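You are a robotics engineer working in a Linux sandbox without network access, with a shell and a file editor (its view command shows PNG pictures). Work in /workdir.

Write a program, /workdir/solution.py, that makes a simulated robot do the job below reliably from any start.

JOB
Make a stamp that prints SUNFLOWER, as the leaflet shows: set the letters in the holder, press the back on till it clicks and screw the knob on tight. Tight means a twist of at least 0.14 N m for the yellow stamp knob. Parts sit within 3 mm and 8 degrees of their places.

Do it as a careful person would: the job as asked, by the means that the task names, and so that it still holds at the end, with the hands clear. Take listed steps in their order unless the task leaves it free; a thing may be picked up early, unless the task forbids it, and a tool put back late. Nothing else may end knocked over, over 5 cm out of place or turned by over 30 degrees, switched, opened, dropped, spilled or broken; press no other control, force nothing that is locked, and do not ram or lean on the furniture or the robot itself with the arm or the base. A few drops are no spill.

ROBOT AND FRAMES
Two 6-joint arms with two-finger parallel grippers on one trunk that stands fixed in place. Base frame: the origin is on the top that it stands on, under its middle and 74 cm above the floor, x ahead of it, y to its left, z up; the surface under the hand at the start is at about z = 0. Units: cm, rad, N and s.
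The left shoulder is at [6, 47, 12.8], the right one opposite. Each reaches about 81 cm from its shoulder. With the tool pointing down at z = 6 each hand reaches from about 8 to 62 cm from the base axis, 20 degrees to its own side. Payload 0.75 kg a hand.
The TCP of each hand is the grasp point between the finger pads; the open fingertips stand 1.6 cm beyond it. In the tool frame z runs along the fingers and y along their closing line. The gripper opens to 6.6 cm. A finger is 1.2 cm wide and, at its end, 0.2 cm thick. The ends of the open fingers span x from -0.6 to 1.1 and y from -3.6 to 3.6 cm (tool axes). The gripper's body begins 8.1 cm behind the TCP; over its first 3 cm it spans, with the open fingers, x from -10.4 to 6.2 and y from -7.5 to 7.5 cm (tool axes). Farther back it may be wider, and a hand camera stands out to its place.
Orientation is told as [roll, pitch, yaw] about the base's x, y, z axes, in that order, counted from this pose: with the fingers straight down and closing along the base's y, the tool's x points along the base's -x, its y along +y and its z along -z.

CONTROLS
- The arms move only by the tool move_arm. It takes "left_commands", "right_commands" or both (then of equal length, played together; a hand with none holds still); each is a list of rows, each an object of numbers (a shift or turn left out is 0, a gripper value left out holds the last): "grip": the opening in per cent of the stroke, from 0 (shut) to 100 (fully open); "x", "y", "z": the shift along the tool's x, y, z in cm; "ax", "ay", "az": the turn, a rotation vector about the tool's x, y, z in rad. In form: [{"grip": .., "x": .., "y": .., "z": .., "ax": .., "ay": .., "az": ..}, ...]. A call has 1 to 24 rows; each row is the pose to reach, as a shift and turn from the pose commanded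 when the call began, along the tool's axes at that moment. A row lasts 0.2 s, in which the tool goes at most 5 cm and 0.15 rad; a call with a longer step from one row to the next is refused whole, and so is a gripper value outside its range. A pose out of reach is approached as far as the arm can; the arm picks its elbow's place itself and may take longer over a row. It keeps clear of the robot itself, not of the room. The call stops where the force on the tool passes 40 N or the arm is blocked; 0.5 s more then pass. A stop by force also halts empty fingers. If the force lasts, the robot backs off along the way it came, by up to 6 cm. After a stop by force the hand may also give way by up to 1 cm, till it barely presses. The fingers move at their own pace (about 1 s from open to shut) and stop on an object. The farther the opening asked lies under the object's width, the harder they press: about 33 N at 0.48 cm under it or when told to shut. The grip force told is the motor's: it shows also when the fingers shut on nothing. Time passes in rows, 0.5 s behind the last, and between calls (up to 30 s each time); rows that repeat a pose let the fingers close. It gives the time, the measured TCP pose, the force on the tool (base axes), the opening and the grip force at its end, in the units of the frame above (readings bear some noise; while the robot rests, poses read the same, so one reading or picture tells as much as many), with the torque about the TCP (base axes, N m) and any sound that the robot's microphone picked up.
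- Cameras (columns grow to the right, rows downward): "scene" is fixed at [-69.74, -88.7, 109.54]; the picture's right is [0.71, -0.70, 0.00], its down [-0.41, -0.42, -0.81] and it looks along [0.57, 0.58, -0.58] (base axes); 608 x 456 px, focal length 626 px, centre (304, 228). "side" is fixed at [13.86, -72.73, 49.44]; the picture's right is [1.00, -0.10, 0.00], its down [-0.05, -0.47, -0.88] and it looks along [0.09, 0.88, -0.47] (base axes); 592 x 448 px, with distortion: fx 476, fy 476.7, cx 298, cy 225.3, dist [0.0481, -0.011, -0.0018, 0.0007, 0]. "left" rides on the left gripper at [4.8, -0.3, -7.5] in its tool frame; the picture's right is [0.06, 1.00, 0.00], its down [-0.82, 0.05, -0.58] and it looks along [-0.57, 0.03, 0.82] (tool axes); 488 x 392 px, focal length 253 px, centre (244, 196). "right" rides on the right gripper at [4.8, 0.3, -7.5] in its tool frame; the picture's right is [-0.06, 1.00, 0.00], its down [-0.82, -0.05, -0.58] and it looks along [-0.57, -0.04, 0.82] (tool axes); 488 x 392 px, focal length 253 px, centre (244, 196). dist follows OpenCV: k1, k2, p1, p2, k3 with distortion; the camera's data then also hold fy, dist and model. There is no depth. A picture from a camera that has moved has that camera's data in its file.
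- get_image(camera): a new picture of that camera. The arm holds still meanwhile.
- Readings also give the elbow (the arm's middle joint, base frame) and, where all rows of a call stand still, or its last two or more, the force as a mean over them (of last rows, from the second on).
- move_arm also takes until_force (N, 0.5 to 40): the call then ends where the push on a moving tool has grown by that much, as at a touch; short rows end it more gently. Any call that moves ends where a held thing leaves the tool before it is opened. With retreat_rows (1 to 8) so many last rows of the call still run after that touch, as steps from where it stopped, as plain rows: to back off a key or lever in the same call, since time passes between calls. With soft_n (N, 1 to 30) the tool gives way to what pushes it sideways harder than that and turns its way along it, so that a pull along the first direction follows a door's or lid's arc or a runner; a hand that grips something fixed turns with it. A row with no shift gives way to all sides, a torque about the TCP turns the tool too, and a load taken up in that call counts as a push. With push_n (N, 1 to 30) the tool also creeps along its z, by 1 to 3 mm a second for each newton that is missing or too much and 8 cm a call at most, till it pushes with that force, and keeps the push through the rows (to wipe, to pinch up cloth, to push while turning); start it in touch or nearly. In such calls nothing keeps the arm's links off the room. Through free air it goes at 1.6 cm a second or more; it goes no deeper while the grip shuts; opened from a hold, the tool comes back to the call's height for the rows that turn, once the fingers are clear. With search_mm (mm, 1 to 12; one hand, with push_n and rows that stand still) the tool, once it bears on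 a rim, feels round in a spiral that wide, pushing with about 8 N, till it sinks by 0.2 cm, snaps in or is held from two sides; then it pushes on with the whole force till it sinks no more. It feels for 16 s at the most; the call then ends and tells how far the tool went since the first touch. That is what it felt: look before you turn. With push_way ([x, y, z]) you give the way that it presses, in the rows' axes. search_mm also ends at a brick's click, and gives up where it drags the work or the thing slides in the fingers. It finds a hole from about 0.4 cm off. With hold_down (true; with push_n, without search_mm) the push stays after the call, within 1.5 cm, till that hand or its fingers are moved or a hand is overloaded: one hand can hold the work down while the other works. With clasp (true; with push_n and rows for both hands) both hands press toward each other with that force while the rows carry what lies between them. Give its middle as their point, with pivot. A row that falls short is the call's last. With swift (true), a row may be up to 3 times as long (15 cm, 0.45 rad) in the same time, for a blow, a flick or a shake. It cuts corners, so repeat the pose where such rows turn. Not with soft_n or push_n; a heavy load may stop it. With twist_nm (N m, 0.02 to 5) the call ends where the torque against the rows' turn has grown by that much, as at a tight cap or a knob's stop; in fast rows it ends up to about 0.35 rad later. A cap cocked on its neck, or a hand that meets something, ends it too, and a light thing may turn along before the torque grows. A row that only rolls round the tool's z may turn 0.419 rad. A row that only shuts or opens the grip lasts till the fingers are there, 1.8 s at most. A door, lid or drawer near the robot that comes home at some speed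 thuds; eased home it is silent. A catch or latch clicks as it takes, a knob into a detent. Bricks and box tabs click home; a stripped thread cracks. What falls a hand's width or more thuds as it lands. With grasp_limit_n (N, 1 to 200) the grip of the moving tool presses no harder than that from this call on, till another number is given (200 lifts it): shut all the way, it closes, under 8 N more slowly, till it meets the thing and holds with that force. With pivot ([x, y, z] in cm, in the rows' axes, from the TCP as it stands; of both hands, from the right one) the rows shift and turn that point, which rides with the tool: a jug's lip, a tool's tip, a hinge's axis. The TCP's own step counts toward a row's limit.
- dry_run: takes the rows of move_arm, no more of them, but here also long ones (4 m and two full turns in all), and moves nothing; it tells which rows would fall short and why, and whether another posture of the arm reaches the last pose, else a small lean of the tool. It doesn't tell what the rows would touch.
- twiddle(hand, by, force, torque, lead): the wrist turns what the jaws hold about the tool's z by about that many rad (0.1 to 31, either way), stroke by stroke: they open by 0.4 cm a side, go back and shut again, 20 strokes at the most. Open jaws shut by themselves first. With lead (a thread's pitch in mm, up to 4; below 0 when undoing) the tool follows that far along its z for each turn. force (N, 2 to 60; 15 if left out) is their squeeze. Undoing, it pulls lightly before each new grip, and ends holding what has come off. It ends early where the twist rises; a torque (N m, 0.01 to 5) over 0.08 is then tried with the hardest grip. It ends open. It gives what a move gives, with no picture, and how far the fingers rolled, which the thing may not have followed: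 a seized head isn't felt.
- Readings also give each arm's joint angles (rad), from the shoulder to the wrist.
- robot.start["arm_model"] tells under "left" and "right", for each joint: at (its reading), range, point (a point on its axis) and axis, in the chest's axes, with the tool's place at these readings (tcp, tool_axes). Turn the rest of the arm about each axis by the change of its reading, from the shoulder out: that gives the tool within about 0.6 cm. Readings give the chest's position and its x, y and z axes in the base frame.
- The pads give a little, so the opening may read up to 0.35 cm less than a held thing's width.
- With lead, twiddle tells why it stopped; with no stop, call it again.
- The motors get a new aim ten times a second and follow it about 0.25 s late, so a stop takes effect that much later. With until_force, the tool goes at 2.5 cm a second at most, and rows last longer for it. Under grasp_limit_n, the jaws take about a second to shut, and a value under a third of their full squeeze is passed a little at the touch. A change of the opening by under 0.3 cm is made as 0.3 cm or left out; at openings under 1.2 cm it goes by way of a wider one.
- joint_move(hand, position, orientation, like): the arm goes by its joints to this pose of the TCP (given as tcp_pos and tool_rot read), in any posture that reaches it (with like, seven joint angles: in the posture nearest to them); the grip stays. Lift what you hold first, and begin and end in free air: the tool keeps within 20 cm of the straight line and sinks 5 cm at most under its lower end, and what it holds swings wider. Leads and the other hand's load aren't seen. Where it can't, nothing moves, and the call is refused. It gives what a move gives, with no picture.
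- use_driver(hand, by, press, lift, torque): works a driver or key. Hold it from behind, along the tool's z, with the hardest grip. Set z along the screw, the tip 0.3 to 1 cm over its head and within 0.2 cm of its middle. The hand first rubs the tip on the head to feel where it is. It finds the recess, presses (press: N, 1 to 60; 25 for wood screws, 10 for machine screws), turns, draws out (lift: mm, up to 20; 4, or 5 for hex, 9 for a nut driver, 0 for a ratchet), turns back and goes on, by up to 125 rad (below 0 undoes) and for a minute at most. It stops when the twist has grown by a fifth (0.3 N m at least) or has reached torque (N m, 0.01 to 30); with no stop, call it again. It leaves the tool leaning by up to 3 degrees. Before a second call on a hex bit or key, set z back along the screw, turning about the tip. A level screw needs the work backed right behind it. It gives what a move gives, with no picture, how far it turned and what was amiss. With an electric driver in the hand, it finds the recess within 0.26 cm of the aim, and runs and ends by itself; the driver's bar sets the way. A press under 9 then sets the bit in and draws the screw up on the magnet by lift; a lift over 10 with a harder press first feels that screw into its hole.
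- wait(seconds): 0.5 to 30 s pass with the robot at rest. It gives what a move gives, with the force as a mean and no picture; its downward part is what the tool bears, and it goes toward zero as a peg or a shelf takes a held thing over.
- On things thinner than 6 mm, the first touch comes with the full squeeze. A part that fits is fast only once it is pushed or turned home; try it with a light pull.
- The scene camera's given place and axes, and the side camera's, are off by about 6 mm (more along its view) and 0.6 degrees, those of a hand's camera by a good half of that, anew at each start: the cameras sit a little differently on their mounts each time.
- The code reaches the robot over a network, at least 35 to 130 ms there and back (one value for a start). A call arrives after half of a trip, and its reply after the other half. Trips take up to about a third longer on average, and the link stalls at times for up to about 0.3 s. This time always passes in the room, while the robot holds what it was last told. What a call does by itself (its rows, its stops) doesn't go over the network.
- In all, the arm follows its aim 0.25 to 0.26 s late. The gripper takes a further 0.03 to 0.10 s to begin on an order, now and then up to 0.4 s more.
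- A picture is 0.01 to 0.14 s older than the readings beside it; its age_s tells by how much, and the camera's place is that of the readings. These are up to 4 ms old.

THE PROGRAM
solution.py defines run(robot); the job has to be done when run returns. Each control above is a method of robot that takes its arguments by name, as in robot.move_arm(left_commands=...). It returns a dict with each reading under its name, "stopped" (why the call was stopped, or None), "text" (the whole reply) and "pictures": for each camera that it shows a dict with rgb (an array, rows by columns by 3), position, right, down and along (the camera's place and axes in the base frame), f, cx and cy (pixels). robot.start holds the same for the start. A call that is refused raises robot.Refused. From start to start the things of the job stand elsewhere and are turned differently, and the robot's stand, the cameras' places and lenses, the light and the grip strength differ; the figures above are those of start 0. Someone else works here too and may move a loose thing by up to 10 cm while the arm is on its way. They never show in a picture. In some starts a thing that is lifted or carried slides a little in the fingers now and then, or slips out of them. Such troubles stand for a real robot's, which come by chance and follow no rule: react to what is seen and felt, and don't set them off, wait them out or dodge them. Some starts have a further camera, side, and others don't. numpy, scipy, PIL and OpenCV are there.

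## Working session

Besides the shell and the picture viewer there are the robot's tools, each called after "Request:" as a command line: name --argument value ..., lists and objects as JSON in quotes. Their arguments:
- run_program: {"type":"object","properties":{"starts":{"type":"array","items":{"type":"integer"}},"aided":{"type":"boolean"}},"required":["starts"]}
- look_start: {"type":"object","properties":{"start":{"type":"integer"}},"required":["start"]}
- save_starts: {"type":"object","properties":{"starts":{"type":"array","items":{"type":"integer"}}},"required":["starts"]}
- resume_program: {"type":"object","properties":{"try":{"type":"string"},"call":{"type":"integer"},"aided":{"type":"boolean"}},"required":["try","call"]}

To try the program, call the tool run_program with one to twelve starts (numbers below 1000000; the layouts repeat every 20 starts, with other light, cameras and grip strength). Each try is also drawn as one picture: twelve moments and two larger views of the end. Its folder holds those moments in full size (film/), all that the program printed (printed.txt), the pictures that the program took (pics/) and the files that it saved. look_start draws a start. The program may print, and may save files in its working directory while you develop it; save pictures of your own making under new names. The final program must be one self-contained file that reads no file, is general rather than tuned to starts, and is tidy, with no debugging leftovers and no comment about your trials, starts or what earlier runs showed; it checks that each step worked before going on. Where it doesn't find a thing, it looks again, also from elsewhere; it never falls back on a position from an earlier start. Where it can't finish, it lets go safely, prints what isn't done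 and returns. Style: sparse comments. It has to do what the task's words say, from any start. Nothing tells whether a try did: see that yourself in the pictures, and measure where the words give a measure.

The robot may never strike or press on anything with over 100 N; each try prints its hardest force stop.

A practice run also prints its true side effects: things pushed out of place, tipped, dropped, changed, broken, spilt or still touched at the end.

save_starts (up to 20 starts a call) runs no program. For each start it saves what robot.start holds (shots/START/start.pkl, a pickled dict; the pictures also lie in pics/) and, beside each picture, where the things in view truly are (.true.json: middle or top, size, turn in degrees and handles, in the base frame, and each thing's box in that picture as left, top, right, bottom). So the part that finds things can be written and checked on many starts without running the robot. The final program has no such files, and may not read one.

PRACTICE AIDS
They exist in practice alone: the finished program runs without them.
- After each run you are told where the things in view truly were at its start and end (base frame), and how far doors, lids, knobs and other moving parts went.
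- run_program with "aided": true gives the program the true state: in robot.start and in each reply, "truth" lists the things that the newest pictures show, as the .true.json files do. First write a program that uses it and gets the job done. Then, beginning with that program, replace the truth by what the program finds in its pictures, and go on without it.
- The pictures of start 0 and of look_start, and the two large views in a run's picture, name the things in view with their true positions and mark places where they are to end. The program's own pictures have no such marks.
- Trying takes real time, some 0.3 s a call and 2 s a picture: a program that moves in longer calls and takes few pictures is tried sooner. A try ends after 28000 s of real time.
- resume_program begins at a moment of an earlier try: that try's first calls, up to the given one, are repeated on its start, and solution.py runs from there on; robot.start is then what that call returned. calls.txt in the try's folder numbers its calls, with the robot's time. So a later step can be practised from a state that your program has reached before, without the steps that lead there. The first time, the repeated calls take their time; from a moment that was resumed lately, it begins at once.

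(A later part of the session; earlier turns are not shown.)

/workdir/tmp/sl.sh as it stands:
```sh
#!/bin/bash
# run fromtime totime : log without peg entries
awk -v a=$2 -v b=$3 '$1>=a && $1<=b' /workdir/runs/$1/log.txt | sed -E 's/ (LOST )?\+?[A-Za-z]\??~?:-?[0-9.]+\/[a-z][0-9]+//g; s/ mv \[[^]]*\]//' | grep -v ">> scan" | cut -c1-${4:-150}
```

```bash
cd /workdir; cat src/e_arm.py; cat tmp/hook.py; cat tmp/drop.py; cat tmp/noletters.py; cat tmp/pl3.py; cat tmp/lg.py
```

```text
# -------------------------------------------------------------------- arms

STROKE = 6.6
JOINT_STEP = np.array([0.07, 0.06, 0.09, 0.12, 0.12, 0.13])
JOINT_STIFFNESS = np.array([360, 360, 400, 140, 140, 140])


class Setback(Exception):
    """A step went wrong; another attempt may put it right."""


def fit_mount(view, width):
    """The camera's pose in the tool's frame, from the outlines of the fingers."""
    points, runs = [], []
    for s in FINGERS:
        for a, b in finger_outline(s):
            p = spread(a, b, 0.2) + (0, s * width / 2, 0)
            points.append(p)
            runs.append(p + 0.01 * (b - a))
    points, runs = np.vstack(points), np.vstack(runs)
    prior, info, hand = view.T, sigmas(0.35, 0.35), Thing(None, np.eye(4))
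    uv = view.project(points)[0]
    across = unit(view.project(runs)[0] - uv)[:, ::-1] * [1, -1]
    across[view.cast(uv + 1.5 * across, fingers_at(np.eye(4), width))[1] >= 0] *= -1
    shifts = corners(np.arange(-12, 13) / 10, np.arange(-12, 13) / 10, np.arange(-6, 7) / 4)
    uv = view.project(points - shifts[:, None] @ prior[:3, :3].T)[0]
    dark = cv2.GaussianBlur(view.suits[..., DARK] - 0.3 * view.rgb.mean(2) / 100, (0, 0), 1.5)
    score = (sample(dark, uv - 3 * across) - sample(dark, uv + 3 * across)).clip(-0.5, 0.5).sum(1)
    view.T = prior @ pose(shifts[np.argmax(score - 2 * (shifts ** 2).sum(1))])
    n = len(points)
    edges = Edges(points, across, np.tile((DARK, ANY), (n, 1)), np.ones(n), np.zeros(n, bool))
    for reach in (5, 3, 2, 2):
        marks = find_marks(view, hand, pick(edges, view.inside(view.project(points)[0], 6)), reach)
        for band in np.geomspace(1.5 * reach, 0.5 * reach, 5):
            residual, J, _ = misfit(view, hand, marks)
            w = trust(residual, marks, band)
            pull = info @ gap(view.T, prior) - J.T @ (w * residual)
            view.T = nudge(view.T, np.linalg.solve(J.T * w @ J + info, pull))
    return view.T


class Arm:
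    """One arm. Poses are true ones in the board's frame; the readings' errors are learnt from pictures."""

    def __init__(self, robot, side, base):
        self.robot, self.side = robot, side
        self.sign = 1 if side == 'left' else -1
        self.shoulder = pose((6, 47 * self.sign, 12.8))
        self.stand = base @ self.shoulder
        self.errors = np.zeros(9)
        self.doubt = np.diag(np.r_[[0.025] * 3, [0.05] * 3, 1.5, 1.5, 0.3] ** 2)
        self.rest = np.zeros(6)
        self.drag = np.zeros((6, 2))
        self.drag_doubt = np.array([np.diag(v) ** 2.0 for v in ((1, 1), (8, 5), (4, 2), (1, 1), (2, 1), (1, 1))])
        self.read(robot.start)
        self.aim = self.shoulder @ forward(self.q)
        self.synced, self.clicked = False, False
        self.load, self.grip, self.grip_seen = None, None, False
        view = View(robot.start['pictures'][side])
        view.T = inv(self.aim) @ view.told
        self.mount = fit_mount(view, self.width)
        view.fingers = fingers_at(inv(self.mount), STROKE)
        self.lens, self.window = view, cv2.blur(cv2.erode(contours(view)[..., 3], np.ones((21, 21))), (9, 9))

    def read(self, reply):
        """Takes the joint readings, sharpened by the finer reading of the TCP."""
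        s = -self.sign
        q = np.array(reply[self.side + '_joint angles'])[[0, 1, 3, 4, 5, 6]] * [s, 1, 1, s, 1, s]
        points, axes, T = chain(q)
        J = np.cross(axes, T[:3, 3] - points).T
        miss = reply[self.side + '_tcp_pos'] - self.shoulder[:3, 3] - T[:3, 3]
        self.q = q + J.T @ np.linalg.solve(J @ J.T + 25 ** 2 * np.eye(3), miss)
        self.width, self.reply = reply[self.side + '_width'], reply

    def modelled(self, q, errors):
        return pose(errors[6:]) @ self.stand @ forward(q + errors[:6])

    def tool(self, q=None):
        return nudge(self.modelled(self.q if q is None else q, self.errors), self.rest)

    def solve(self, poses):
        """The readings at which the tool is at the poses, and how far these are inside the joints' ranges."""
        q = inverse(inv(self.stand) @ pose(-self.errors[6:]) @ poses @ inv(nudge(np.eye(4), self.rest)))
        q -= self.errors[:6]
        return q, self.slack(q)

    def slack(self, q):
        low, high = JOINT_RANGES[self.side]
        return (np.minimum(q - low, high - q) * [3, 1, 1, 1, 1, 1]).min(1)

    def joints(self, T):
        q, slack = self.solve(T[None])
        if slack[0] < -0.04:
            raise Setback('a pose is out of reach')
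        return q[0]

    def learn(self, camera, predicted, J, covariance, for_good):
        if for_good:
            gain = self.doubt @ J.T @ np.linalg.inv(covariance)
            self.errors = self.errors + gain @ gap(predicted, camera)
            self.doubt = self.doubt - gain @ J @ self.doubt
        self.rest = gap(self.modelled(self.q, self.errors), camera @ inv(self.mount))

    def expected_camera(self):
        """The camera's pose, its derivative by the errors and its covariance."""
        T = self.modelled(self.q, self.errors) @ self.mount
        J = np.array([gap(T, self.modelled(self.q, self.errors + 1e-5 * e) @ self.mount) for e in np.eye(9)]).T / 1e-5
        return T, J, J @ self.doubt @ J.T + np.linalg.inv(sigmas(0.12, 0.3))

    def lead(self, q, way):
        """The order that brings the joints to q against sag and friction, moving in the given directions."""
        far = norm(forward(q)[:2, 3]) - 45
        sag = np.array([0, 20 + 0.65 * far, 6.7, 0, -0.5, 0])
        friction = np.array([3.2, 20 + 0.33 * far, 7.5, 2.5, 3.3, 4])
        return q + (way * (friction + self.drag[:, 1]) - sag - self.drag[:, 0]) / 1000

    def learn_drag(self, before, q):
        for j in np.nonzero(abs(q - before) > 0.02)[0]:
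            h, doubt = np.array([1, -np.sign(q[j] - before[j])]), self.drag_doubt[j]
            gain = doubt @ h / (h @ doubt @ h + 4)
            self.drag[j] += gain * np.clip(1000 * (self.q[j] - q[j]), -12, 12)
            doubt += 0.03 * np.eye(2) - np.outer(gain, h @ doubt)

    def play(self, poses, grip=None, **options):
        """One call through poses given as the robot reads them. Returns why it stopped, if it did."""
        rows = [dict(zip(('x', 'y', 'z', 'ax', 'ay', 'az'), gap(self.aim, T).tolist())) for T in poses]
        if grip is not None:
            rows[0]['grip'] = float(np.clip(100 * grip / STROKE, 0, 100))
        try:
            self.read(self.robot.move_arm(**{self.side + '_commands': rows}, **options))
        except self.robot.Refused as refusal:
            raise Setback(f'a move was refused: {refusal}') from None
        text, measured = self.reply['text'], self.shoulder @ forward(self.q)
        self.clicked |= 'snap' in text or 'click' in text
        lag = gap(measured, poses[-1])
        short = 'out of reach' in text or norm(lag[:3]) > 5 or norm(lag[3:]) > 0.4
        halted = short or 'commanded pose is now' in text
        self.aim = measured if halted else poses[-1]
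        self.synced &= not (halted or self.reply['stopped'])
        return self.reply['stopped'] or short and 'the arm fell short of a pose'

    def order(self, orders, grip=None):
        poses, last = [], self.aim
        for q in orders:
            T = self.shoulder @ forward(q)
            d = gap(last, T)
            n = int(max(norm(d[:3]) / 4.8, norm(d[3:]) / 0.145)) + 1
            poses += [nudge(last, d * (i + 1) / n) for i in range(n)]
            last = T
        for i in range(0, len(poses), 24):
            if why := self.play(poses[i:i + 24], grip):
                raise Setback(why)

    def follow(self, path, grip=None, hold=0, extra=0):
        """Moves through joint readings, leading each joint by its friction."""
        orders, last = [], self.q
        for q in path:
            way = np.clip((q - last) / 0.0015, -1, 1)
            if not orders and len(path) > 1:
                orders.append(self.lead(last, way))
            orders.append(self.lead(q, way) + extra)
            last = np.where(abs(way) == 1, q, last)
        self.order(orders + orders[-1:] * hold, grip)

    def sync(self):
        """Rises a little by an absolute order, after which the commanded pose is known exactly."""
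        aim = raised(self.shoulder @ forward(self.lead(self.q, 0)), 0.5)
        angles = Rotation.from_matrix(aim[:3, :3] @ DOWN).as_euler('xyz')
        with contextlib.suppress(self.robot.Refused):
            self.read(self.robot.joint_move(hand=self.side, position=aim[:3, 3].tolist(), orientation=angles.tolist()))
            self.aim, self.synced = aim, True

    def swing(self, path, grip=None):
        before = self.q if len(path) < 5 else path[-5]
        self.follow(path, grip)
        self.learn_drag(before, path[-1])

    def line(self, *goals, step=1.5, hold=0):
        start, path = self.tool(), []
        for T in goals:
            d = gap(start, T)
            n = int(max(norm(d[:3]) / step, norm(d[3:]) / 0.1)) + 1
            path += [self.joints(nudge(start, d * t)) for t in eased(n)]
            start = T
        self.follow(path, hold=hold)

    def settle(self, T, across=0.06, upward=0.15, tries=4):
        q, extra = self.joints(T), np.zeros(6)
        for _ in range(tries):
            miss = T[:3, 3] - self.tool()[:3, 3]
            if norm(miss[:2]) < across and abs(miss[2]) < upward:
                break
            wanted = q - self.q
            self.follow([q], extra=extra * (extra * wanted > 0))
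            extra = np.clip(0.6 * (q - self.q), -0.005, 0.005) * (wanted * (q - self.q) > 0) * [0, 1, 1, 0, 0, 0]
            self.drag[0, 0] += np.clip(500 * (self.q[0] - q[0]), -2, 2)

    def shut(self, force=200):
        self.play([self.aim], 0, grasp_limit_n=force)

    def open(self, width):
        for _ in range(3):
            self.play([self.aim], width)
            if self.width > width - 0.3:
                return
        raise Setback('the fingers do not open')

    def wrench(self):
        return np.r_[self.reply[self.side + '_ft_force'], self.reply[self.side + '_ft_torque']]

    def bear(self, force):
        """Changes the order so that the tool presses straight down with about that force."""
        points, axes, T = chain(self.q)
        J = np.c_[np.cross(axes, T[:3, 3] - points) / 100, axes]
        excess = J @ (self.wrench() - np.r_[force * EZ, 0 * EZ])
        ordered = inverse((inv(self.shoulder) @ self.aim)[None])[0]
        self.order([ordered + np.clip(excess / JOINT_STIFFNESS, -0.02, 0.02)] * 3)

    def roll(self, angle, sink=0, step=0.4, **options):
        n = int(abs(angle) / step) + 1
        return self.play([nudge(self.aim, np.r_[0, 0, sink, 0, 0, angle] * (i + 1) / n) for i in range(n)], **options)


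def eased(n):
    """Fractions of a way in about n steps, the first and last ones shorter."""
    steps = np.r_[0.5, np.ones(n - 1), 0.5, 0.25] if n > 1 else np.array([2.0, 1.0])
    return np.cumsum(steps) / steps.sum()


import pickle,time,sys,traceback
CUT=[1300]; MOVES=[]; LOG=[]; OUT=open('log.txt','w'); NOW=[0.,0]; TR={}; T0=time.time()
def say(*a): print(f'{NOW[0]:6.1f} c{NOW[1]}',*[np.round(x,2).tolist() if isinstance(x,(np.ndarray,float)) else x for x in a],file=OUT,flush=True)
def truth(reply): return {t['name']:t for t in reply.get('truth',[])} if not isinstance(reply.get('truth'),dict) else {t['name']:t for t in reply['truth']['things']}
class Spy:
    def __init__(s,r): s.r=r; s.start=r.start; s.Refused=r.Refused; s.f=open('texts.txt','w'); TR.update(truth(r.start))
    def __getattr__(s,k):
        def call(**a):
            r=getattr(s.r,k)(**a); NOW[1]+=1; NOW[0]=r.get('time',NOW[0]) or NOW[0]; TR.update(truth(r)); s.last=r
            t=[l for l in r['text'].split('\n') if not l.startswith(('left_','right_','chest','left joints','right joints','stops so far'))]
            if NOW[0]>CUT[0]: CUT[0]=1e9; raise KeyboardInterrupt
            side='left' if 'left_commands' in a or a.get('hand')=='left' else 'right'
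            print(NOW[1],k,side if k!='get_image' else '',{x:(len(y) if 'commands' in x else y) for x,y in a.items() if x not in('position','orientation')},*([r[side+x] for x in('_tcp_pos','_ft_force','_ft_torque','_width')] if k!='get_image' else []),' | '.join(t)[:400],file=s.f,flush=True)
            if len(t)>1 and k!='get_image': say('   !!',' | '.join(t[1:])[:200])
            return r
        return call
KIND={PEG:'peg',BACK:'back',KNOB:'knob',HOLDER:'holder',STAMP:'stamp',BOARD:'board'}
def label(p):
    if p.shape is not PEG: return KIND[p.shape]
    l=list(GLYPHS)[p.ink.max(1).argmax()]; return l if p.reads(l) else l.lower()+'?'
def offset():
    return np.r_[TR['stamp board']['centre'][:2],0] if 'stamp board' in TR else None
def err(p):
    B=offset()
    if B is None: return ''
    d,n=min((norm(np.array(t['centre'])-B-p.middle()),n) for n,t in TR.items() if KIND[p.shape] in n) if any(KIND[p.shape] in n for n in TR) else (99,'')
    return f'/{n[7] if p.shape is PEG else ""}{d*10:.0f}'
def mm(d): return (d*[10,10,10,1000,1000,1000]).round(1)
def wrapm(cls,name,before=None,after=None):
    f=getattr(cls,name) if isinstance(cls,type) else cls[name]
    def g(*a,**k):
        if before: before(*a,**k)
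        r=f(*a,**k)
        if after: after(r,*a,**k)
        return r
    if isinstance(cls,type): setattr(cls,name,g)
    else: cls[name]=g
SH={}
_look=World.look
def look(self,arm,picture=None):
    picture=picture or self.robot.get_image(camera=arm.side)['pictures'][arm.side]; before=arm.tool(); SH.clear(); old=list(self.parts); t=time.process_time()
    state=pickle.dumps(([(KIND[p.shape],{k:v for k,v in vars(p).items() if k!='shape'},p is arm.load) for p in self.parts],{k:v for k,v in vars(arm).items() if k not in('robot','lens','window','load','reply')},self.holder.T,KIND[self.holder.shape]))
    v=_look(self,arm,picture)
    say('look',len(LOG),arm.side[0],f'{time.process_time()-t:.1f}s',SH.get('cam'),'mv',mm(gap(before,arm.tool()))[:3],' '.join(f"{'+' if p not in old else ''}{label(p)}{'' if p.resting else '~'}{'*' if p is arm.load else ''}:{SH.get(id(p),0):.2f}{err(p)}" for p in self.parts if id(p) in SH or p not in old),*[f'LOST {label(p)}:{SH.get(id(p),0):.2f}{err(p)}' for p in old if p not in self.parts])
    LOG.append(dict(side=arm.side,tag=str(NOW[1]),pic=dict(picture,rgb=cv2.imencode('.png',picture['rgb'])[1]),T=v.T,w=arm.width,mount=arm.mount,truth=dict(TR),things=[(KIND[p.shape],p.T) for p in self.things()],labels=[label(p) for p in self.parts],B=offset(),state=state))
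    return v
World.look=look
wrapm(World,'refit',after=lambda r,s,v,p,*a:SH.update({id(p):r[0]}))
def _al(r,movers,*a):
    if isinstance(movers[0][0],View): SH['cam']=f'{r[1][0,0]:.2f}/{r[1][0,1]:.0f} h{r[1][1,1]:.0f}'
wrapm(globals(),'align',after=_al)
wrapm(globals(),'plan',before=lambda *a:SH.update(t=time.process_time()),after=lambda r,w,p,t:r and say('PLAN',label(p),p.middle(),f'up{p.T[2,2]:.2f}',r[0].side,'pitch',np.arcsin((p.T@r[1].T)[2,0])/DEG,'cost',r[1].cost,'final' if r[2] is None else ('stop',r[2][:3,3].round(1).tolist(),round(r[2][2,2],2)),f"{time.process_time()-SH['t']:.1f}s"))
for n in('set_letter','press_back','screw_knob','inspect','scan','put_down','tighten','start_knob'):
    wrapm(Job,n,before=lambda s,*a,n=n:say('>>',n,*[label(x) if isinstance(x,Thing) else x for x in a if not isinstance(x,(Arm,np.ndarray))]))
def _rel(tag):
    def f(r,s,arm,target,*a):
        if arm.load: say('  ',tag,mm(gap(target(),arm.tool()@arm.grip)),arm.wrench()[:3])
    return f
wrapm(Job,'lower',after=_rel('lower')); wrapm(Job,'feel_in',before=lambda *a:_rel('before')(None,*a),after=_rel('felt'))
wrapm(Job,'pick',after=lambda r,s,arm,p,g,l:say('   picked',arm.width,mm(gap(g.T,inv(arm.grip)))))
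wrapm(Arm,'bear',after=lambda r,a,f:say('   bear',f,a.wrench(),a.tool()[:3,3]))
wrapm(Arm,'roll',after=lambda r,a,*x,**k:say('   roll',x[0],a.q[5],a.wrench(),a.width,a.tool()[:3,3]))
_order=Arm.order
def order(self,orders,grip=None):
    q=self.q; _order(self,orders,grip)
    MOVES.append(dict(side=self.side,call=NOW[1],who=[f.name for f in traceback.extract_stack()[-7:-1]],q0=q,orders=np.array(orders),q1=self.q,w=self.wrench(),drag=self.drag.copy(),load=bool(self.load),raw=self.reply[self.side+'_joint angles']))
Arm.order=order
def _init(self,*a):
    Exception.__init__(self,*a); say('SETBACK',*a,[f.name for f in traceback.extract_stack()[-5:-1]]); BACKS.append(f'{NOW[0]:.0f}:{a[0][:28]}')
BACKS=[]; Setback.__init__=_init
_run=run
import builtins
def print(*a,**k):
    if not str(a[0]).startswith('Setback'): builtins.print(*a,**k)
def run(robot):
    try: _run(Spy(robot))
    except KeyboardInterrupt: print('CUT')
    finally:
        pickle.dump(LOG,open('log.pkl','wb')); pickle.dump(MOVES,open('moves.pkl','wb')); print(f't{NOW[0]:.0f} real{time.time()-T0:.0f} cpu{time.process_time():.0f} looks{len(LOG)}',BACKS[:12])

_tb=Job.make
import sys as _sys
def print(*a,**k):
    if not str(a[0]).startswith('Setback'): builtins.print(*a,**k)
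    elif isinstance(_sys.exception(),ValueError): builtins.print('VALUEERROR',traceback.format_exc()[-700:])

CUT[0]=2600
DROP=dict(rng=None,left=None,load=None,done=Counter(),chance={PEG:0.35,BACK:1.0,KNOB:0.8})
_play=Arm.play
def play(self,poses,grip=None,**o):
    D=DROP
    if D['rng'] is None: D['rng']=np.random.default_rng(int(abs(self.robot.start['left_tcp_pos'][0]*1e4+self.robot.start['pictures']['left']['rgb'].sum())))
    if self.load is not D['load'] and self.load is not None:
        D['load']=self.load; name=label(self.load)
        D['left']=D['rng'].integers(2,42) if D['done'][name]<(1 if self.load.shape is PEG else 2) and D['rng'].random()<D['chance'][self.load.shape]*.6**D['done'][name] else None
        D['done'][name]+=1
    if self.load is None or D['left'] is None or grip is not None or o: return _play(self,poses,grip,**o)
    if D['left']>=len(poses):
        D['left']-=len(poses); return _play(self,poses,grip,**o)
    k=D['left']; D['left']=None; poses=poses[:k+3]
    rows=[dict(zip(('x','y','z','ax','ay','az'),gap(self.aim,T).tolist())) for T in poses]
    rows[k]['grip']=float(min(100*(self.width+0.9)/STROKE,100))
    self.read(self.robot.move_arm(**{self.side+'_commands':rows})); self.aim=poses[-1]; self.synced=False
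    say('DROP',label(self.load),(self.tool()@self.grip)[:3,3])
    return 'DROP '+label(self.load)
Arm.play=play

Job.unset_slots=lambda s:[]
CUT[0]=900
from pl import *
np.set_printoptions(precision=2,suppress=True,linewidth=200)
L=entries(sys.argv[1]); w=both(L,int(sys.argv[2])); want=sys.argv[3]
part=next(p for p in w.parts if label(p).lower().startswith(want.lower()) and len(label(p))<=max(2,len(want)))
G=GRASPS[part.shape]; out=[]
for i,g in enumerate(G):
    T=part.T@g.T
    if T[2,2]>-.45: continue
    c=[strain(a,T[None])[0] for a in w.arms]
    if not np.isfinite(min(c)): continue
    f=[x for U in approach(T) for x in fingers_at(U,g.span+.7)]; pa=[Thing(PALM,U) for U in approach(T)]
    O=[t for t in w.things() if t is not part]; nm=lambda t:label(t) if t.shape is PEG else KIND[t.shape]
    df=min((round(x.distance(t),2),nm(t)) for x in f for t in O); dp=min((round(x.distance(t)-.6,2),nm(t)) for x in pa for t in O)
    out.append((min(df[0],dp[0]),f'{i} z{T[:3,2]} p{T[:3,3]} {np.array(c)} span{g.span:.2f} w{g.width:.2f} low{[round(float(x.heights().min()),2) for x in f[-2:]]} {df} {dp}'.replace('np.float64','')))
for _,s in sorted(out,reverse=True)[:int(sys.argv[4])]: print(s)
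from dev import *
load(*sorted(glob.glob('/workdir/src/[a-i]_*.py')))
SHAPES={'peg':PEG,'back':BACK,'knob':KNOB,'holder':HOLDER,'stamp':STAMP,'board':BOARD}
def entries(run):
    L=pickle.load(open(glob.glob(f'/workdir/runs/{run}*/log.pkl')[0],'rb'))
    return L
def picture(e):
    p=e['pic']; return dict(p,rgb=cv2.imdecode(p['rgb'],1)) if p['rgb'].ndim<3 else p
def mkview(e):
    v=View(picture(e)); v.T=e['T']; v.fingers=fingers_at(inv(e['mount']),e['w']); return v
def things(e): return [Thing(SHAPES[n],T) for n,T in e['things']]
def overlay(v,sc,show,S=2,gam=.75):
    im=cv2.resize((255*(v.rgb[...,::-1]/255)**gam).clip(0,255).astype(np.uint8),None,fx=S,fy=S,interpolation=cv2.INTER_CUBIC)
    for t in show:
        ed=visible_edges(v,t,sc,3. if t.shape.radius<8 else 5.)
        if not len(ed.points): continue
        m=find_marks(v,t,ed,2); r=misfit(v,t,m)[0]; uv=v.project(apply(t.T,ed.points))[0]
        for p,w,x in zip(uv,m.weight,r): cv2.circle(im,tuple(((p+.5)*S*8-4).astype(int)),9,(0,255,0) if w>.1 and abs(x)<1 else (0,0,255) if w>.1 else (255,0,255),-1,cv2.LINE_AA,3)
    return im
def grid(ims,cols,out='/workdir/tmp/a.png'):
    while len(ims)%cols: ims.append(ims[0]*0)
    cv2.imwrite(out,np.vstack([np.hstack(ims[i:i+cols]) for i in range(0,len(ims),cols)]))
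if __name__=='__main__':
    L=entries(sys.argv[1]); S=float(sys.argv[2]); ims=[]
    for a in sys.argv[4:]:
        e=L[int(a.rstrip('r'))]; v=mkview(e); sc=things(e)
        im=overlay(v,sc,[] if a[-1]=='r' else sc[1:],S)[:int(300*S)][::-1,::-1].copy(); cv2.putText(im,a,(5,15),0,.5,(0,0,255),1)
        for t,l in zip(sc[2:],e['labels']):
            uv,d=v.project(t.middle())
            if d>1 and v.inside(uv) and a[-1]!='r': cv2.putText(im,l,(int((488-uv[0])*S)+12,int((300-uv[1])*S)),0,.5,(0,255,255),1)
        ims.append(im)
    grid(ims,int(sys.argv[3]))
```

```bash
cd /workdir; for s in 306 310 316 314 317; do echo == $s; grep -nE "SETBACK|DROP|PLAN (knob|back)|>> (screw|press|start)" runs/032_start$s/log.txt | awk -F: '{ $1=""; print }' | awk '$1>400' | grep -A100 press_back | cut -c1-150 | head -42; done
```

```text
== 306
  805.0 c496 >> press_back
  805.0 c496 PLAN back [-0.0, 6.56, 1.98] up1.00 right pitch -0.25 cost 0 final 0.0s
  828.2 c511 DROP back [-7.5, 0.01, 5.93]
  828.2 c511 SETBACK DROP back ['line', 'follow', 'order', 'order']
  849.3 c523 >> press_back
  849.3 c523 PLAN back [-12.96, -4.33, 1.94] up1.00 right pitch -0.0 cost 0 final 0.0s
  885.7 c552 >> screw_knob
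  885.7 c552 >> start_knob
  885.7 c552 PLAN knob [9.45, -12.53, 2.61] up1.00 right pitch -0.28 cost 0.0 final 0.0s
  892.8 c557 SETBACK it is not where it was seen ['fetch', 'g', 'pick', 'recheck']
  895.4 c558 >> screw_knob
  897.7 c560 >> start_knob
  897.7 c560 PLAN knob [8.4, -5.76, 2.64] up1.00 right pitch -0.0 cost 0.0 final 0.0s
  910.6 c569 DROP knob [4.08, -3.47, 8.81]
  910.6 c569 SETBACK DROP knob ['swing', 'follow', 'order', 'order']
  918.5 c575 >> screw_knob
  918.5 c575 >> start_knob
  928.9 c577 SETBACK no way was found to grip and place it ['screw_knob', 'g', 'start_knob', 'fetch']
  928.9 c577 >> screw_knob
  928.9 c577 >> start_knob
  939.8 c579 SETBACK no way was found to grip and place it ['screw_knob', 'g', 'start_knob', 'fetch']
  939.8 c579 >> screw_knob
  939.8 c579 >> start_knob
  948.9 c581 SETBACK no way was found to grip and place it ['screw_knob', 'g', 'start_knob', 'fetch']
  948.9 c581 >> screw_knob
  948.9 c581 >> start_knob
  960.1 c583 SETBACK no way was found to grip and place it ['screw_knob', 'g', 'start_knob', 'fetch']
  960.1 c583 >> screw_knob
  960.1 c583 >> start_knob
  972.6 c585 SETBACK no way was found to grip and place it ['screw_knob', 'g', 'start_knob', 'fetch']
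  972.6 c585 >> screw_knob
  972.6 c585 >> start_knob
  983.6 c587 SETBACK no way was found to grip and place it ['screw_knob', 'g', 'start_knob', 'fetch']
  983.6 c587 >> screw_knob
  983.6 c587 >> start_knob
  993.5 c589 SETBACK no way was found to grip and place it ['screw_knob', 'g', 'start_knob', 'fetch']
  993.5 c589 >> screw_knob
  993.5 c589 >> start_knob
 1002.5 c591 SETBACK no way was found to grip and place it ['screw_knob', 'g', 'start_knob', 'fetch']
 1002.5 c591 >> screw_knob
 1002.5 c591 >> start_knob
 1014.5 c593 SETBACK no way was found to grip and place it ['screw_knob', 'g', 'start_knob', 'fetch']
== 310
  852.3 c465 >> press_back
  852.3 c465 PLAN back [9.25, 13.86, 1.95] up1.00 left pitch 0.09 cost 0 final 0.0s
  870.4 c477 DROP back [1.9, 6.19, 7.67]
  870.4 c477 SETBACK DROP back ['swing', 'follow', 'order', 'order']
  878.4 c483 >> press_back
  878.4 c483 PLAN back [8.43, 13.34, 1.97] up1.00 left pitch -0.04 cost 0 final 0.0s
  905.5 c501 DROP back [-7.49, 0.07, 5.49]
  905.5 c501 SETBACK DROP back ['g', 'bear', 'order', 'order']
  928.6 c513 >> press_back
  928.6 c513 PLAN back [-13.0, -3.65, 1.94] up1.00 left pitch -0.0 cost 0 final 0.0s
  965.7 c537 >> screw_knob
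  965.7 c537 >> start_knob
  965.7 c537 PLAN knob [0.86, -6.52, 2.61] up1.00 left pitch 0.16 cost 0.0 final 0.0s
  987.3 c546 DROP knob [-6.23, -1.2, 9.23]
  987.3 c546 SETBACK DROP knob ['swing', 'follow', 'order', 'order']
  993.4 c552 >> screw_knob
  993.4 c552 >> start_knob
 1010.8 c554 SETBACK no way was found to grip and place it ['screw_knob', 'g', 'start_knob', 'fetch']
 1010.8 c554 >> screw_knob
 1010.8 c554 >> start_knob
 1026.9 c556 SETBACK no way was found to grip and place it ['screw_knob', 'g', 'start_knob', 'fetch']
 1026.9 c556 >> screw_knob
 1026.9 c556 >> start_knob
 1026.9 c556 PLAN knob [-0.26, -2.58, 2.64] up-1.00 right pitch 34.97 cost 1.69 ('stop', [7.4, -6.9, 2.5], np.float64(0.0)) 15.3s
 1079.7 c574 PLAN knob [7.93, -5.16, 2.48] up-0.00 left pitch -45.0 cost 0.0 ('stop', [5.5, 16.0, 0.9], np.float64(1.0)) 2.8s
 1113.2 c588 SETBACK the place to put it down is not free ['start_knob', 'fetch', 'g', 'put_down']
 1114.7 c591 SETBACK there is no place to put it down ['run', 'make', 'recover', 'nearest_stop']
 1118.5 c594 SETBACK there is no place to put it down ['run', 'make', 'recover', 'nearest_stop']
 1122.2 c597 SETBACK there is no place to put it down ['run', 'make', 'recover', 'nearest_stop']
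 1125.9 c600 SETBACK there is no place to put it down ['run', 'make', 'recover', 'nearest_stop']
 1129.6 c603 SETBACK there is no place to put it down ['run', 'make', 'recover', 'nearest_stop']
 1133.2 c606 SETBACK there is no place to put it down ['run', 'make', 'recover', 'nearest_stop']
 1136.7 c609 SETBACK there is no place to put it down ['run', 'make', 'recover', 'nearest_stop']
 1140.4 c612 SETBACK there is no place to put it down ['run', 'make', 'recover', 'nearest_stop']
 1144.1 c615 SETBACK there is no place to put it down ['run', 'withdraw', 'recover', 'nearest_stop']
 1147.9 c618 SETBACK there is no place to put it down ['run', 'withdraw', 'recover', 'nearest_stop']
 1151.5 c621 SETBACK there is no place to put it down ['run', 'withdraw', 'recover', 'nearest_stop']
 1155.5 c624 SETBACK there is no place to put it down ['run', 'withdraw', 'recover', 'nearest_stop']
== 316
 1221.8 c596 >> press_back
 1221.8 c596 PLAN back [0.64, -6.34, 1.99] up1.00 left pitch -14.98 cost 0.45 final 0.0s
 1248.7 c614 DROP back [-7.51, -0.03, 7.06]
 1248.7 c614 SETBACK DROP back ['settle', 'follow', 'order', 'order']
 1255.0 c620 >> press_back
 1255.0 c620 PLAN back [-7.45, -0.04, 6.68] up1.00 right pitch -14.97 cost 0 final 0.0s
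 1296.8 c650 >> screw_knob
 1296.8 c650 >> start_knob
 1296.8 c650 PLAN knob [9.56, 1.51, 2.62] up1.00 left pitch -14.61 cost 0.0 ('stop', [3.8, 3.3, 0.9], np.float64(1.0)) 1.6s
 1322.3 c664 DROP knob [3.81, 3.22, 2.55]
 1322.3 c664 SETBACK DROP knob ['line', 'follow', 'order', 'order']
 1329.3 c670 >> screw_knob
 1329.3 c670 >> start_knob
 1329.3 c670 PLAN knob [5.43, 4.56, 2.38] up0.38 left pitch 22.97 cost 0.0 ('stop', [8.4, 5.3, 0.9], np.float64(1.0)) 1.9s
 1350.3 c681 DROP knob [8.03, 5.38, 5.37]
 1350.3 c681 SETBACK DROP knob ['line', 'follow', 'order', 'order']
 1358.0 c687 >> screw_knob
 1358.0 c687 >> start_knob
 1366.7 c689 SETBACK no way was found to grip and place it ['screw_knob', 'g', 'start_knob', 'fetch']
 1366.7 c689 >> screw_knob
 1366.7 c689 >> start_knob
 1374.9 c691 SETBACK no way was found to grip and place it ['screw_knob', 'g', 'start_knob', 'fetch']
 1374.9 c691 >> screw_knob
 1374.9 c691 >> start_knob
 1384.0 c693 SETBACK no way was found to grip and place it ['screw_knob', 'g', 'start_knob', 'fetch']
 1384.0 c693 >> screw_knob
 1384.0 c693 >> start_knob
 1392.1 c695 SETBACK no way was found to grip and place it ['screw_knob', 'g', 'start_knob', 'fetch']
 1392.1 c695 >> screw_knob
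 1392.1 c695 >> start_knob
 1400.0 c697 SETBACK no way was found to grip and place it ['screw_knob', 'g', 'start_knob', 'fetch']
 1400.0 c697 >> screw_knob
 1400.0 c697 >> start_knob
 1408.0 c699 SETBACK no way was found to grip and place it ['screw_knob', 'g', 'start_knob', 'fetch']
 1408.0 c699 >> screw_knob
 1408.0 c699 >> start_knob
 1417.7 c701 SETBACK no way was found to grip and place it ['screw_knob', 'g', 'start_knob', 'fetch']
 1417.7 c701 >> screw_knob
 1417.7 c701 >> start_knob
 1427.7 c703 SETBACK no way was found to grip and place it ['screw_knob', 'g', 'start_knob', 'fetch']
 1427.7 c703 >> screw_knob
 1427.7 c703 >> start_knob
== 314
  700.6 c389 >> press_back
  700.6 c389 PLAN back [6.89, 6.76, 2.05] up1.00 left pitch -0.47 cost 0 final 0.0s
  719.2 c400 DROP back [-5.01, 0.75, 7.9]
  719.2 c400 SETBACK DROP back ['swing', 'follow', 'order', 'order']
  726.0 c406 >> press_back
  726.0 c406 PLAN back [-0.9, 1.2, 4.65] up0.95 left pitch -0.15 cost 0 final 0.0s
  764.6 c434 >> screw_knob
  764.6 c434 >> start_knob
  764.6 c434 PLAN knob [-0.49, -17.07, 2.63] up1.00 right pitch -15.02 cost 0.0 ('stop', [0.6, 2.8, 0.9], np.float64(1.0)) 1.8s
  803.5 c452 PLAN knob [0.66, 2.71, 2.64] up1.00 left pitch 0.0 cost 0.0 final 0.0s
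  813.8 c456 SETBACK it is not where it was seen ['fetch', 'g', 'pick', 'recheck']
  813.8 c456 >> screw_knob
  813.8 c456 >> start_knob
  813.8 c456 PLAN knob [1.46, 4.5, 2.67] up1.00 left pitch -0.11 cost 0.0 final 0.0s
  816.8 c459 SETBACK it is not where it was seen ['fetch', 'g', 'pick', 'recheck']
  816.8 c459 >> screw_knob
  816.8 c459 >> start_knob
  816.8 c459 PLAN knob [3.05, 7.92, 2.64] up1.00 left pitch -0.01 cost 0.0 final 0.0s
  830.0 c468 DROP knob [-0.56, 4.51, 9.13]
  830.0 c468 SETBACK DROP knob ['swing', 'follow', 'order', 'order']
  835.7 c474 >> screw_knob
  871.5 c489 >> start_knob
  871.5 c489 PLAN knob [8.86, 6.25, 2.46] up0.00 right pitch -44.86 cost 0.0 ('stop', [8.0, 1.7, 0.9], np.float64(1.0)) 1.9s
  909.1 c508 PLAN knob [8.01, 1.69, 2.64] up1.00 left pitch 0.0 cost 0.0 final 0.0s
  920.4 c512 SETBACK it is not where it was seen ['fetch', 'g', 'pick', 'recheck']
  920.4 c512 >> screw_knob
  920.4 c512 >> start_knob
  930.9 c514 SETBACK no way was found to grip and place it ['screw_knob', 'g', 'start_knob', 'fetch']
  930.9 c514 >> screw_knob
  930.9 c514 >> start_knob
  940.2 c516 SETBACK no way was found to grip and place it ['screw_knob', 'g', 'start_knob', 'fetch']
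  940.2 c516 >> screw_knob
  940.2 c516 >> start_knob
  949.4 c518 SETBACK no way was found to grip and place it ['screw_knob', 'g', 'start_knob', 'fetch']
  949.4 c518 >> screw_knob
  949.4 c518 >> start_knob
  949.4 c518 PLAN knob [8.18, 1.7, 2.63] up-1.00 left pitch -44.95 cost 0.5 ('stop', [7.3, 27.9, 2.5], np.float64(0.0)) 1.9s
  986.6 c537 PLAN knob [7.27, 26.02, 2.48] up-0.00 left pitch 30.0 cost 0.5 ('stop', [2.7, 4.6, 0.9], np.float64(1.0)) 2.3s
 1010.5 c549 SETBACK the place to put it down is not free ['start_knob', 'fetch', 'g', 'put_down']
 1028.3 c560 >> screw_knob
 1028.3 c560 >> start_knob
 1028.3 c560 PLAN knob [4.67, 33.0, 2.64] up1.00 left pitch 0.0 cost 0.0 final 0.0s
== 317
  645.1 c348 >> press_back
  652.4 c350 PLAN back [3.01, 4.0, 2.77] up1.00 left pitch -15.25 cost 0 final 0.0s
  678.6 c368 DROP back [-7.41, 0.04, 6.23]
  678.6 c368 SETBACK DROP back ['line', 'follow', 'order', 'order']
  707.5 c381 >> press_back
  707.5 c381 PLAN back [-12.96, 2.3, 1.94] up1.00 left pitch 0.0 cost 0 final 0.0s
  745.5 c406 >> screw_knob
  745.5 c406 >> start_knob
  745.5 c406 PLAN knob [-2.06, -5.23, 2.61] up1.00 left pitch 0.52 cost 0.0 final 0.0s
  761.2 c415 DROP knob [-5.48, -2.19, 9.06]
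  761.2 c415 SETBACK DROP knob ['swing', 'follow', 'order', 'order']
  767.1 c421 >> screw_knob
  767.1 c421 >> start_knob
  800.2 c423 SETBACK no way was found to grip and place it ['screw_knob', 'g', 'start_knob', 'fetch']
  800.2 c423 >> screw_knob
  800.2 c423 >> start_knob
  832.3 c425 SETBACK no way was found to grip and place it ['screw_knob', 'g', 'start_knob', 'fetch']
  832.3 c425 >> screw_knob
  832.3 c425 >> start_knob
  832.3 c425 PLAN knob [-4.23, -5.19, 2.37] up0.37 right pitch 20.1 cost 1.85 ('stop', [2.0, 3.0, 0.9], np.float64(1.0)) 31.2s
  868.0 c427 SETBACK a pose is out of reach ['pick', 'travel', 'swing', 'joints']
  868.0 c427 >> screw_knob
  868.0 c427 >> start_knob
  902.8 c429 SETBACK no way was found to grip and place it ['screw_knob', 'g', 'start_knob', 'fetch']
  902.8 c429 >> screw_knob
  902.8 c429 >> start_knob
  935.7 c431 SETBACK no way was found to grip and place it ['screw_knob', 'g', 'start_knob', 'fetch']
  935.7 c431 >> screw_knob
  935.7 c431 >> start_knob
  968.6 c433 SETBACK no way was found to grip and place it ['screw_knob', 'g', 'start_knob', 'fetch']
  968.6 c433 >> screw_knob
  968.6 c433 >> start_knob
 1000.3 c435 SETBACK no way was found to grip and place it ['screw_knob', 'g', 'start_knob', 'fetch']
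 1000.3 c435 >> screw_knob
 1000.3 c435 >> start_knob
 1032.2 c437 SETBACK no way was found to grip and place it ['screw_knob', 'g', 'start_knob', 'fetch']
 1032.2 c437 >> screw_knob
 1032.2 c437 >> start_knob
 1064.2 c439 SETBACK no way was found to grip and place it ['screw_knob', 'g', 'start_knob', 'fetch']
 1064.2 c439 >> screw_knob
 1064.2 c439 >> start_knob
 1064.2 c439 PLAN knob [-4.25, -5.19, 2.36] up0.37 right pitch -7.42 cost 3.97 ('stop', [8.0, -5.4, 0.9], np.float64(1.0)) 30.0s
```

```bash
cd /workdir; bash tmp/sl.sh 032_start306 905 950; echo; bash tmp/sl.sh 032_start316 1345 1380; echo; bash tmp/sl.sh 032_start314 905 990;  echo; bash tmp/sl.sh 032_start310 1075 1120; cat tmp/pl.py
```

```text
 908.0 c568 look 153 r 0.2s 0.92/374 h0 knob*:0.87/1
 908.0 c568    picked 3.02 [0.6, 0.1, 1.4, 3.1, -8.8, 13.7]
 910.6 c569 DROP knob [4.08, -3.47, 8.81]
 910.6 c569 SETBACK DROP knob ['swing', 'follow', 'order', 'order']
 918.5 c575 look 154 r 0.3s 0.90/518 h0 +knob:0.00/1
 918.5 c575 >> screw_knob
 918.5 c575 >> start_knob
 918.5 c575 >> inspect knob
 928.9 c577 look 155 r 0.2s 0.93/299 h0 knob:0.90/1
 928.9 c577 SETBACK no way was found to grip and place it ['screw_knob', 'g', 'start_knob', 'fetch']
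 928.9 c577 >> screw_knob
 928.9 c577 >> start_knob
 928.9 c577 >> inspect knob
 939.8 c579 look 156 r 0.2s 0.93/351 h0 knob:0.88/1
 939.8 c579 SETBACK no way was found to grip and place it ['screw_knob', 'g', 'start_knob', 'fetch']
 939.8 c579 >> screw_knob
 939.8 c579 >> start_knob
 939.8 c579 >> inspect knob
 948.9 c581 look 157 r 0.2s 0.89/384 h0 knob:0.99/1
 948.9 c581 SETBACK no way was found to grip and place it ['screw_knob', 'g', 'start_knob', 'fetch']
 948.9 c581 >> screw_knob
 948.9 c581 >> start_knob
 948.9 c581 >> inspect knob

1348.4 c680 look 203 l 0.2s 0.95/217 h0 knob*:0.84/1
1350.3 c681 DROP knob [8.03, 5.38, 5.37]
1350.3 c681 SETBACK DROP knob ['line', 'follow', 'order', 'order']
1358.0 c687 look 204 l 0.3s 0.92/513 h0 +knob:0.00/1
1358.0 c687 >> screw_knob
1358.0 c687 >> start_knob
1358.0 c687 >> inspect knob
1366.7 c689 look 205 l 0.2s 0.94/454 h0 knob:0.98/1
1366.7 c689 SETBACK no way was found to grip and place it ['screw_knob', 'g', 'start_knob', 'fetch']
1366.7 c689 >> screw_knob
1366.7 c689 >> start_knob
1366.7 c689 >> inspect knob
1374.9 c691 look 206 l 0.2s 0.96/259 h0 knob:0.92/1
1374.9 c691 SETBACK no way was found to grip and place it ['screw_knob', 'g', 'start_knob', 'fetch']
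1374.9 c691 >> screw_knob
1374.9 c691 >> start_knob
1374.9 c691 >> inspect knob

 909.1 c508 look 148 r 0.4s 0.87/536 h50 knob:0.49/2
 909.1 c508 PLAN knob [8.01, 1.69, 2.64] up1.00 left pitch 0.0 cost 0.0 final 0.0s
 920.4 c512 look 149 l 0.4s 0.87/363 h0 +knob:0.00/1 LOST knob:0.29/2
 920.4 c512 SETBACK it is not where it was seen ['fetch', 'g', 'pick', 'recheck']
 920.4 c512 >> screw_knob
 920.4 c512 >> start_knob
 920.4 c512 >> inspect knob
 930.9 c514 look 150 l 0.2s 0.88/305 h0 knob:0.96/1
 930.9 c514 SETBACK no way was found to grip and place it ['screw_knob', 'g', 'start_knob', 'fetch']
 930.9 c514 >> screw_knob
 930.9 c514 >> start_knob
 930.9 c514 >> inspect knob
 940.2 c516 look 151 l 0.2s 0.92/367 h0 knob:0.87/1
 940.2 c516 SETBACK no way was found to grip and place it ['screw_knob', 'g', 'start_knob', 'fetch']
 940.2 c516 >> screw_knob
 940.2 c516 >> start_knob
 940.2 c516 >> inspect knob
 949.4 c518 look 152 l 0.2s 0.92/196 h0 knob:0.98/1
 949.4 c518 SETBACK no way was found to grip and place it ['screw_knob', 'g', 'start_knob', 'fetch']
 949.4 c518 >> screw_knob
 949.4 c518 >> start_knob
 949.4 c518 PLAN knob [8.18, 1.7, 2.63] up-1.00 left pitch -44.95 cost 0.5 ('stop', [7.3, 27.9, 2.5], np.float64(0.0)) 1.9s
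 959.3 c522 look 153 l 0.6s 0.76/374 h93 knob:1.00/1
 963.0 c524 look 154 l 0.3s 0.69/229 h0 knob:0.85/1
 967.6 c528 look 155 l 0.5s 0.83/345 h87 knob*:0.73/2
 967.6 c528    picked 3.01 [1.3, -0.0, -0.4, -1.7, 24.9, -4.3]
 967.6 c528 >> put_down
 978.0 c531 look 156 l 0.3s 0.93/580 h4 knob*:0.85/1
 981.1 c533 look 157 l 0.3s 0.90/359 h0 knob*:0.88/1
 986.6 c537 look 158 l 0.3s 0.95/602 h0 knob:0.75/1
 986.6 c537 PLAN knob [7.27, 26.02, 2.48] up-0.00 left pitch 30.0 cost 0.5 ('stop', [2.7, 4.6, 0.9], np.float64(1.0)) 2.3s

1079.7 c574 look 164 r 0.3s 0.78/415 h47 knob:1.00/1
1079.7 c574 PLAN knob [7.93, -5.16, 2.48] up-0.00 left pitch -45.0 cost 0.0 ('stop', [5.5, 16.0, 0.9], np.float64(1.0)) 2.8s
1092.9 c578 look 165 l 0.6s 0.85/498 h69 knob:0.75/1
1096.5 c580 look 166 l 0.6s 0.73/293 h5 knob:0.94/1
1102.2 c585 look 167 l 0.8s 0.84/431 h78 knob*:0.86/0
1102.2 c585    picked 3.0 [-9.9, -0.1, -4.6, -14.8, 275.6, -24.8]
1102.2 c585 >> put_down
1113.2 c588 look 168 l 0.6s 0.91/561 h190 knob*:0.95/1
1113.2 c588 SETBACK the place to put it down is not free ['start_knob', 'fetch', 'g', 'put_down']
1114.7 c590 look 169 l 0.7s 0.91/565 h190 knob*:0.93/1
1114.7 c591 look 170 l 0.6s 0.91/550 h180 knob*:0.94/1
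1114.7 c591 SETBACK there is no place to put it down ['run', 'make', 'recover', 'nearest_stop']
1118.5 c593 look 171 l 0.6s 0.91/549 h181 knob*:0.93/1
1118.5 c594 look 172 l 0.6s 0.90/546 h183 knob*:0.93/1
1118.5 c594 SETBACK there is no place to put it down ['run', 'make', 'recover', 'nearest_stop']
from replay import *
def both(L,i):
    w,a=restore(L[i]); 
    o=next(e for e in L[i::-1] if e['side']!=a.side); b=restore(o)[1]; b.load=None
    w.arms=sorted([a,b],key=lambda x:x.side); return w
if __name__=='__main__':
    L=entries(sys.argv[1]); w=both(L,int(sys.argv[2])); want=sys.argv[3]
    np.set_printoptions(precision=2,suppress=True,linewidth=160)
    print([(label(p),p.middle().round(1).tolist()) for p in w.parts if not p.fitted])
    part=next(p for p in w.parts if label(p).lower().startswith(want.lower()) and len(label(p))<=max(2,len(want))); print(part.T,part.resting)
    G=GRASPS[part.shape]; tools=part.T@np.array([g.T for g in G])
    low=tools[...,2,:3]@HAND_POINTS.T+tools[...,2,3:]
    us=(tools[...,2,2]<-0.45)&(low.min(1)>ground(tools[...,:3,3])-0.3)
    for i in np.nonzero(tools[:,2,2]<-0.45)[0]:
        c=[strain(a,tools[i:i+1])[0] for a in w.arms]
        print(i,us[i],round(low[i].min(),2),'z',tools[i,:3,2],np.array(c),np.array([clearance(w,a,tools[i],G[i].width+0.7,part) for a in w.arms]),'in part',G[i].T[:3,2],G[i].T[:3,1])
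```

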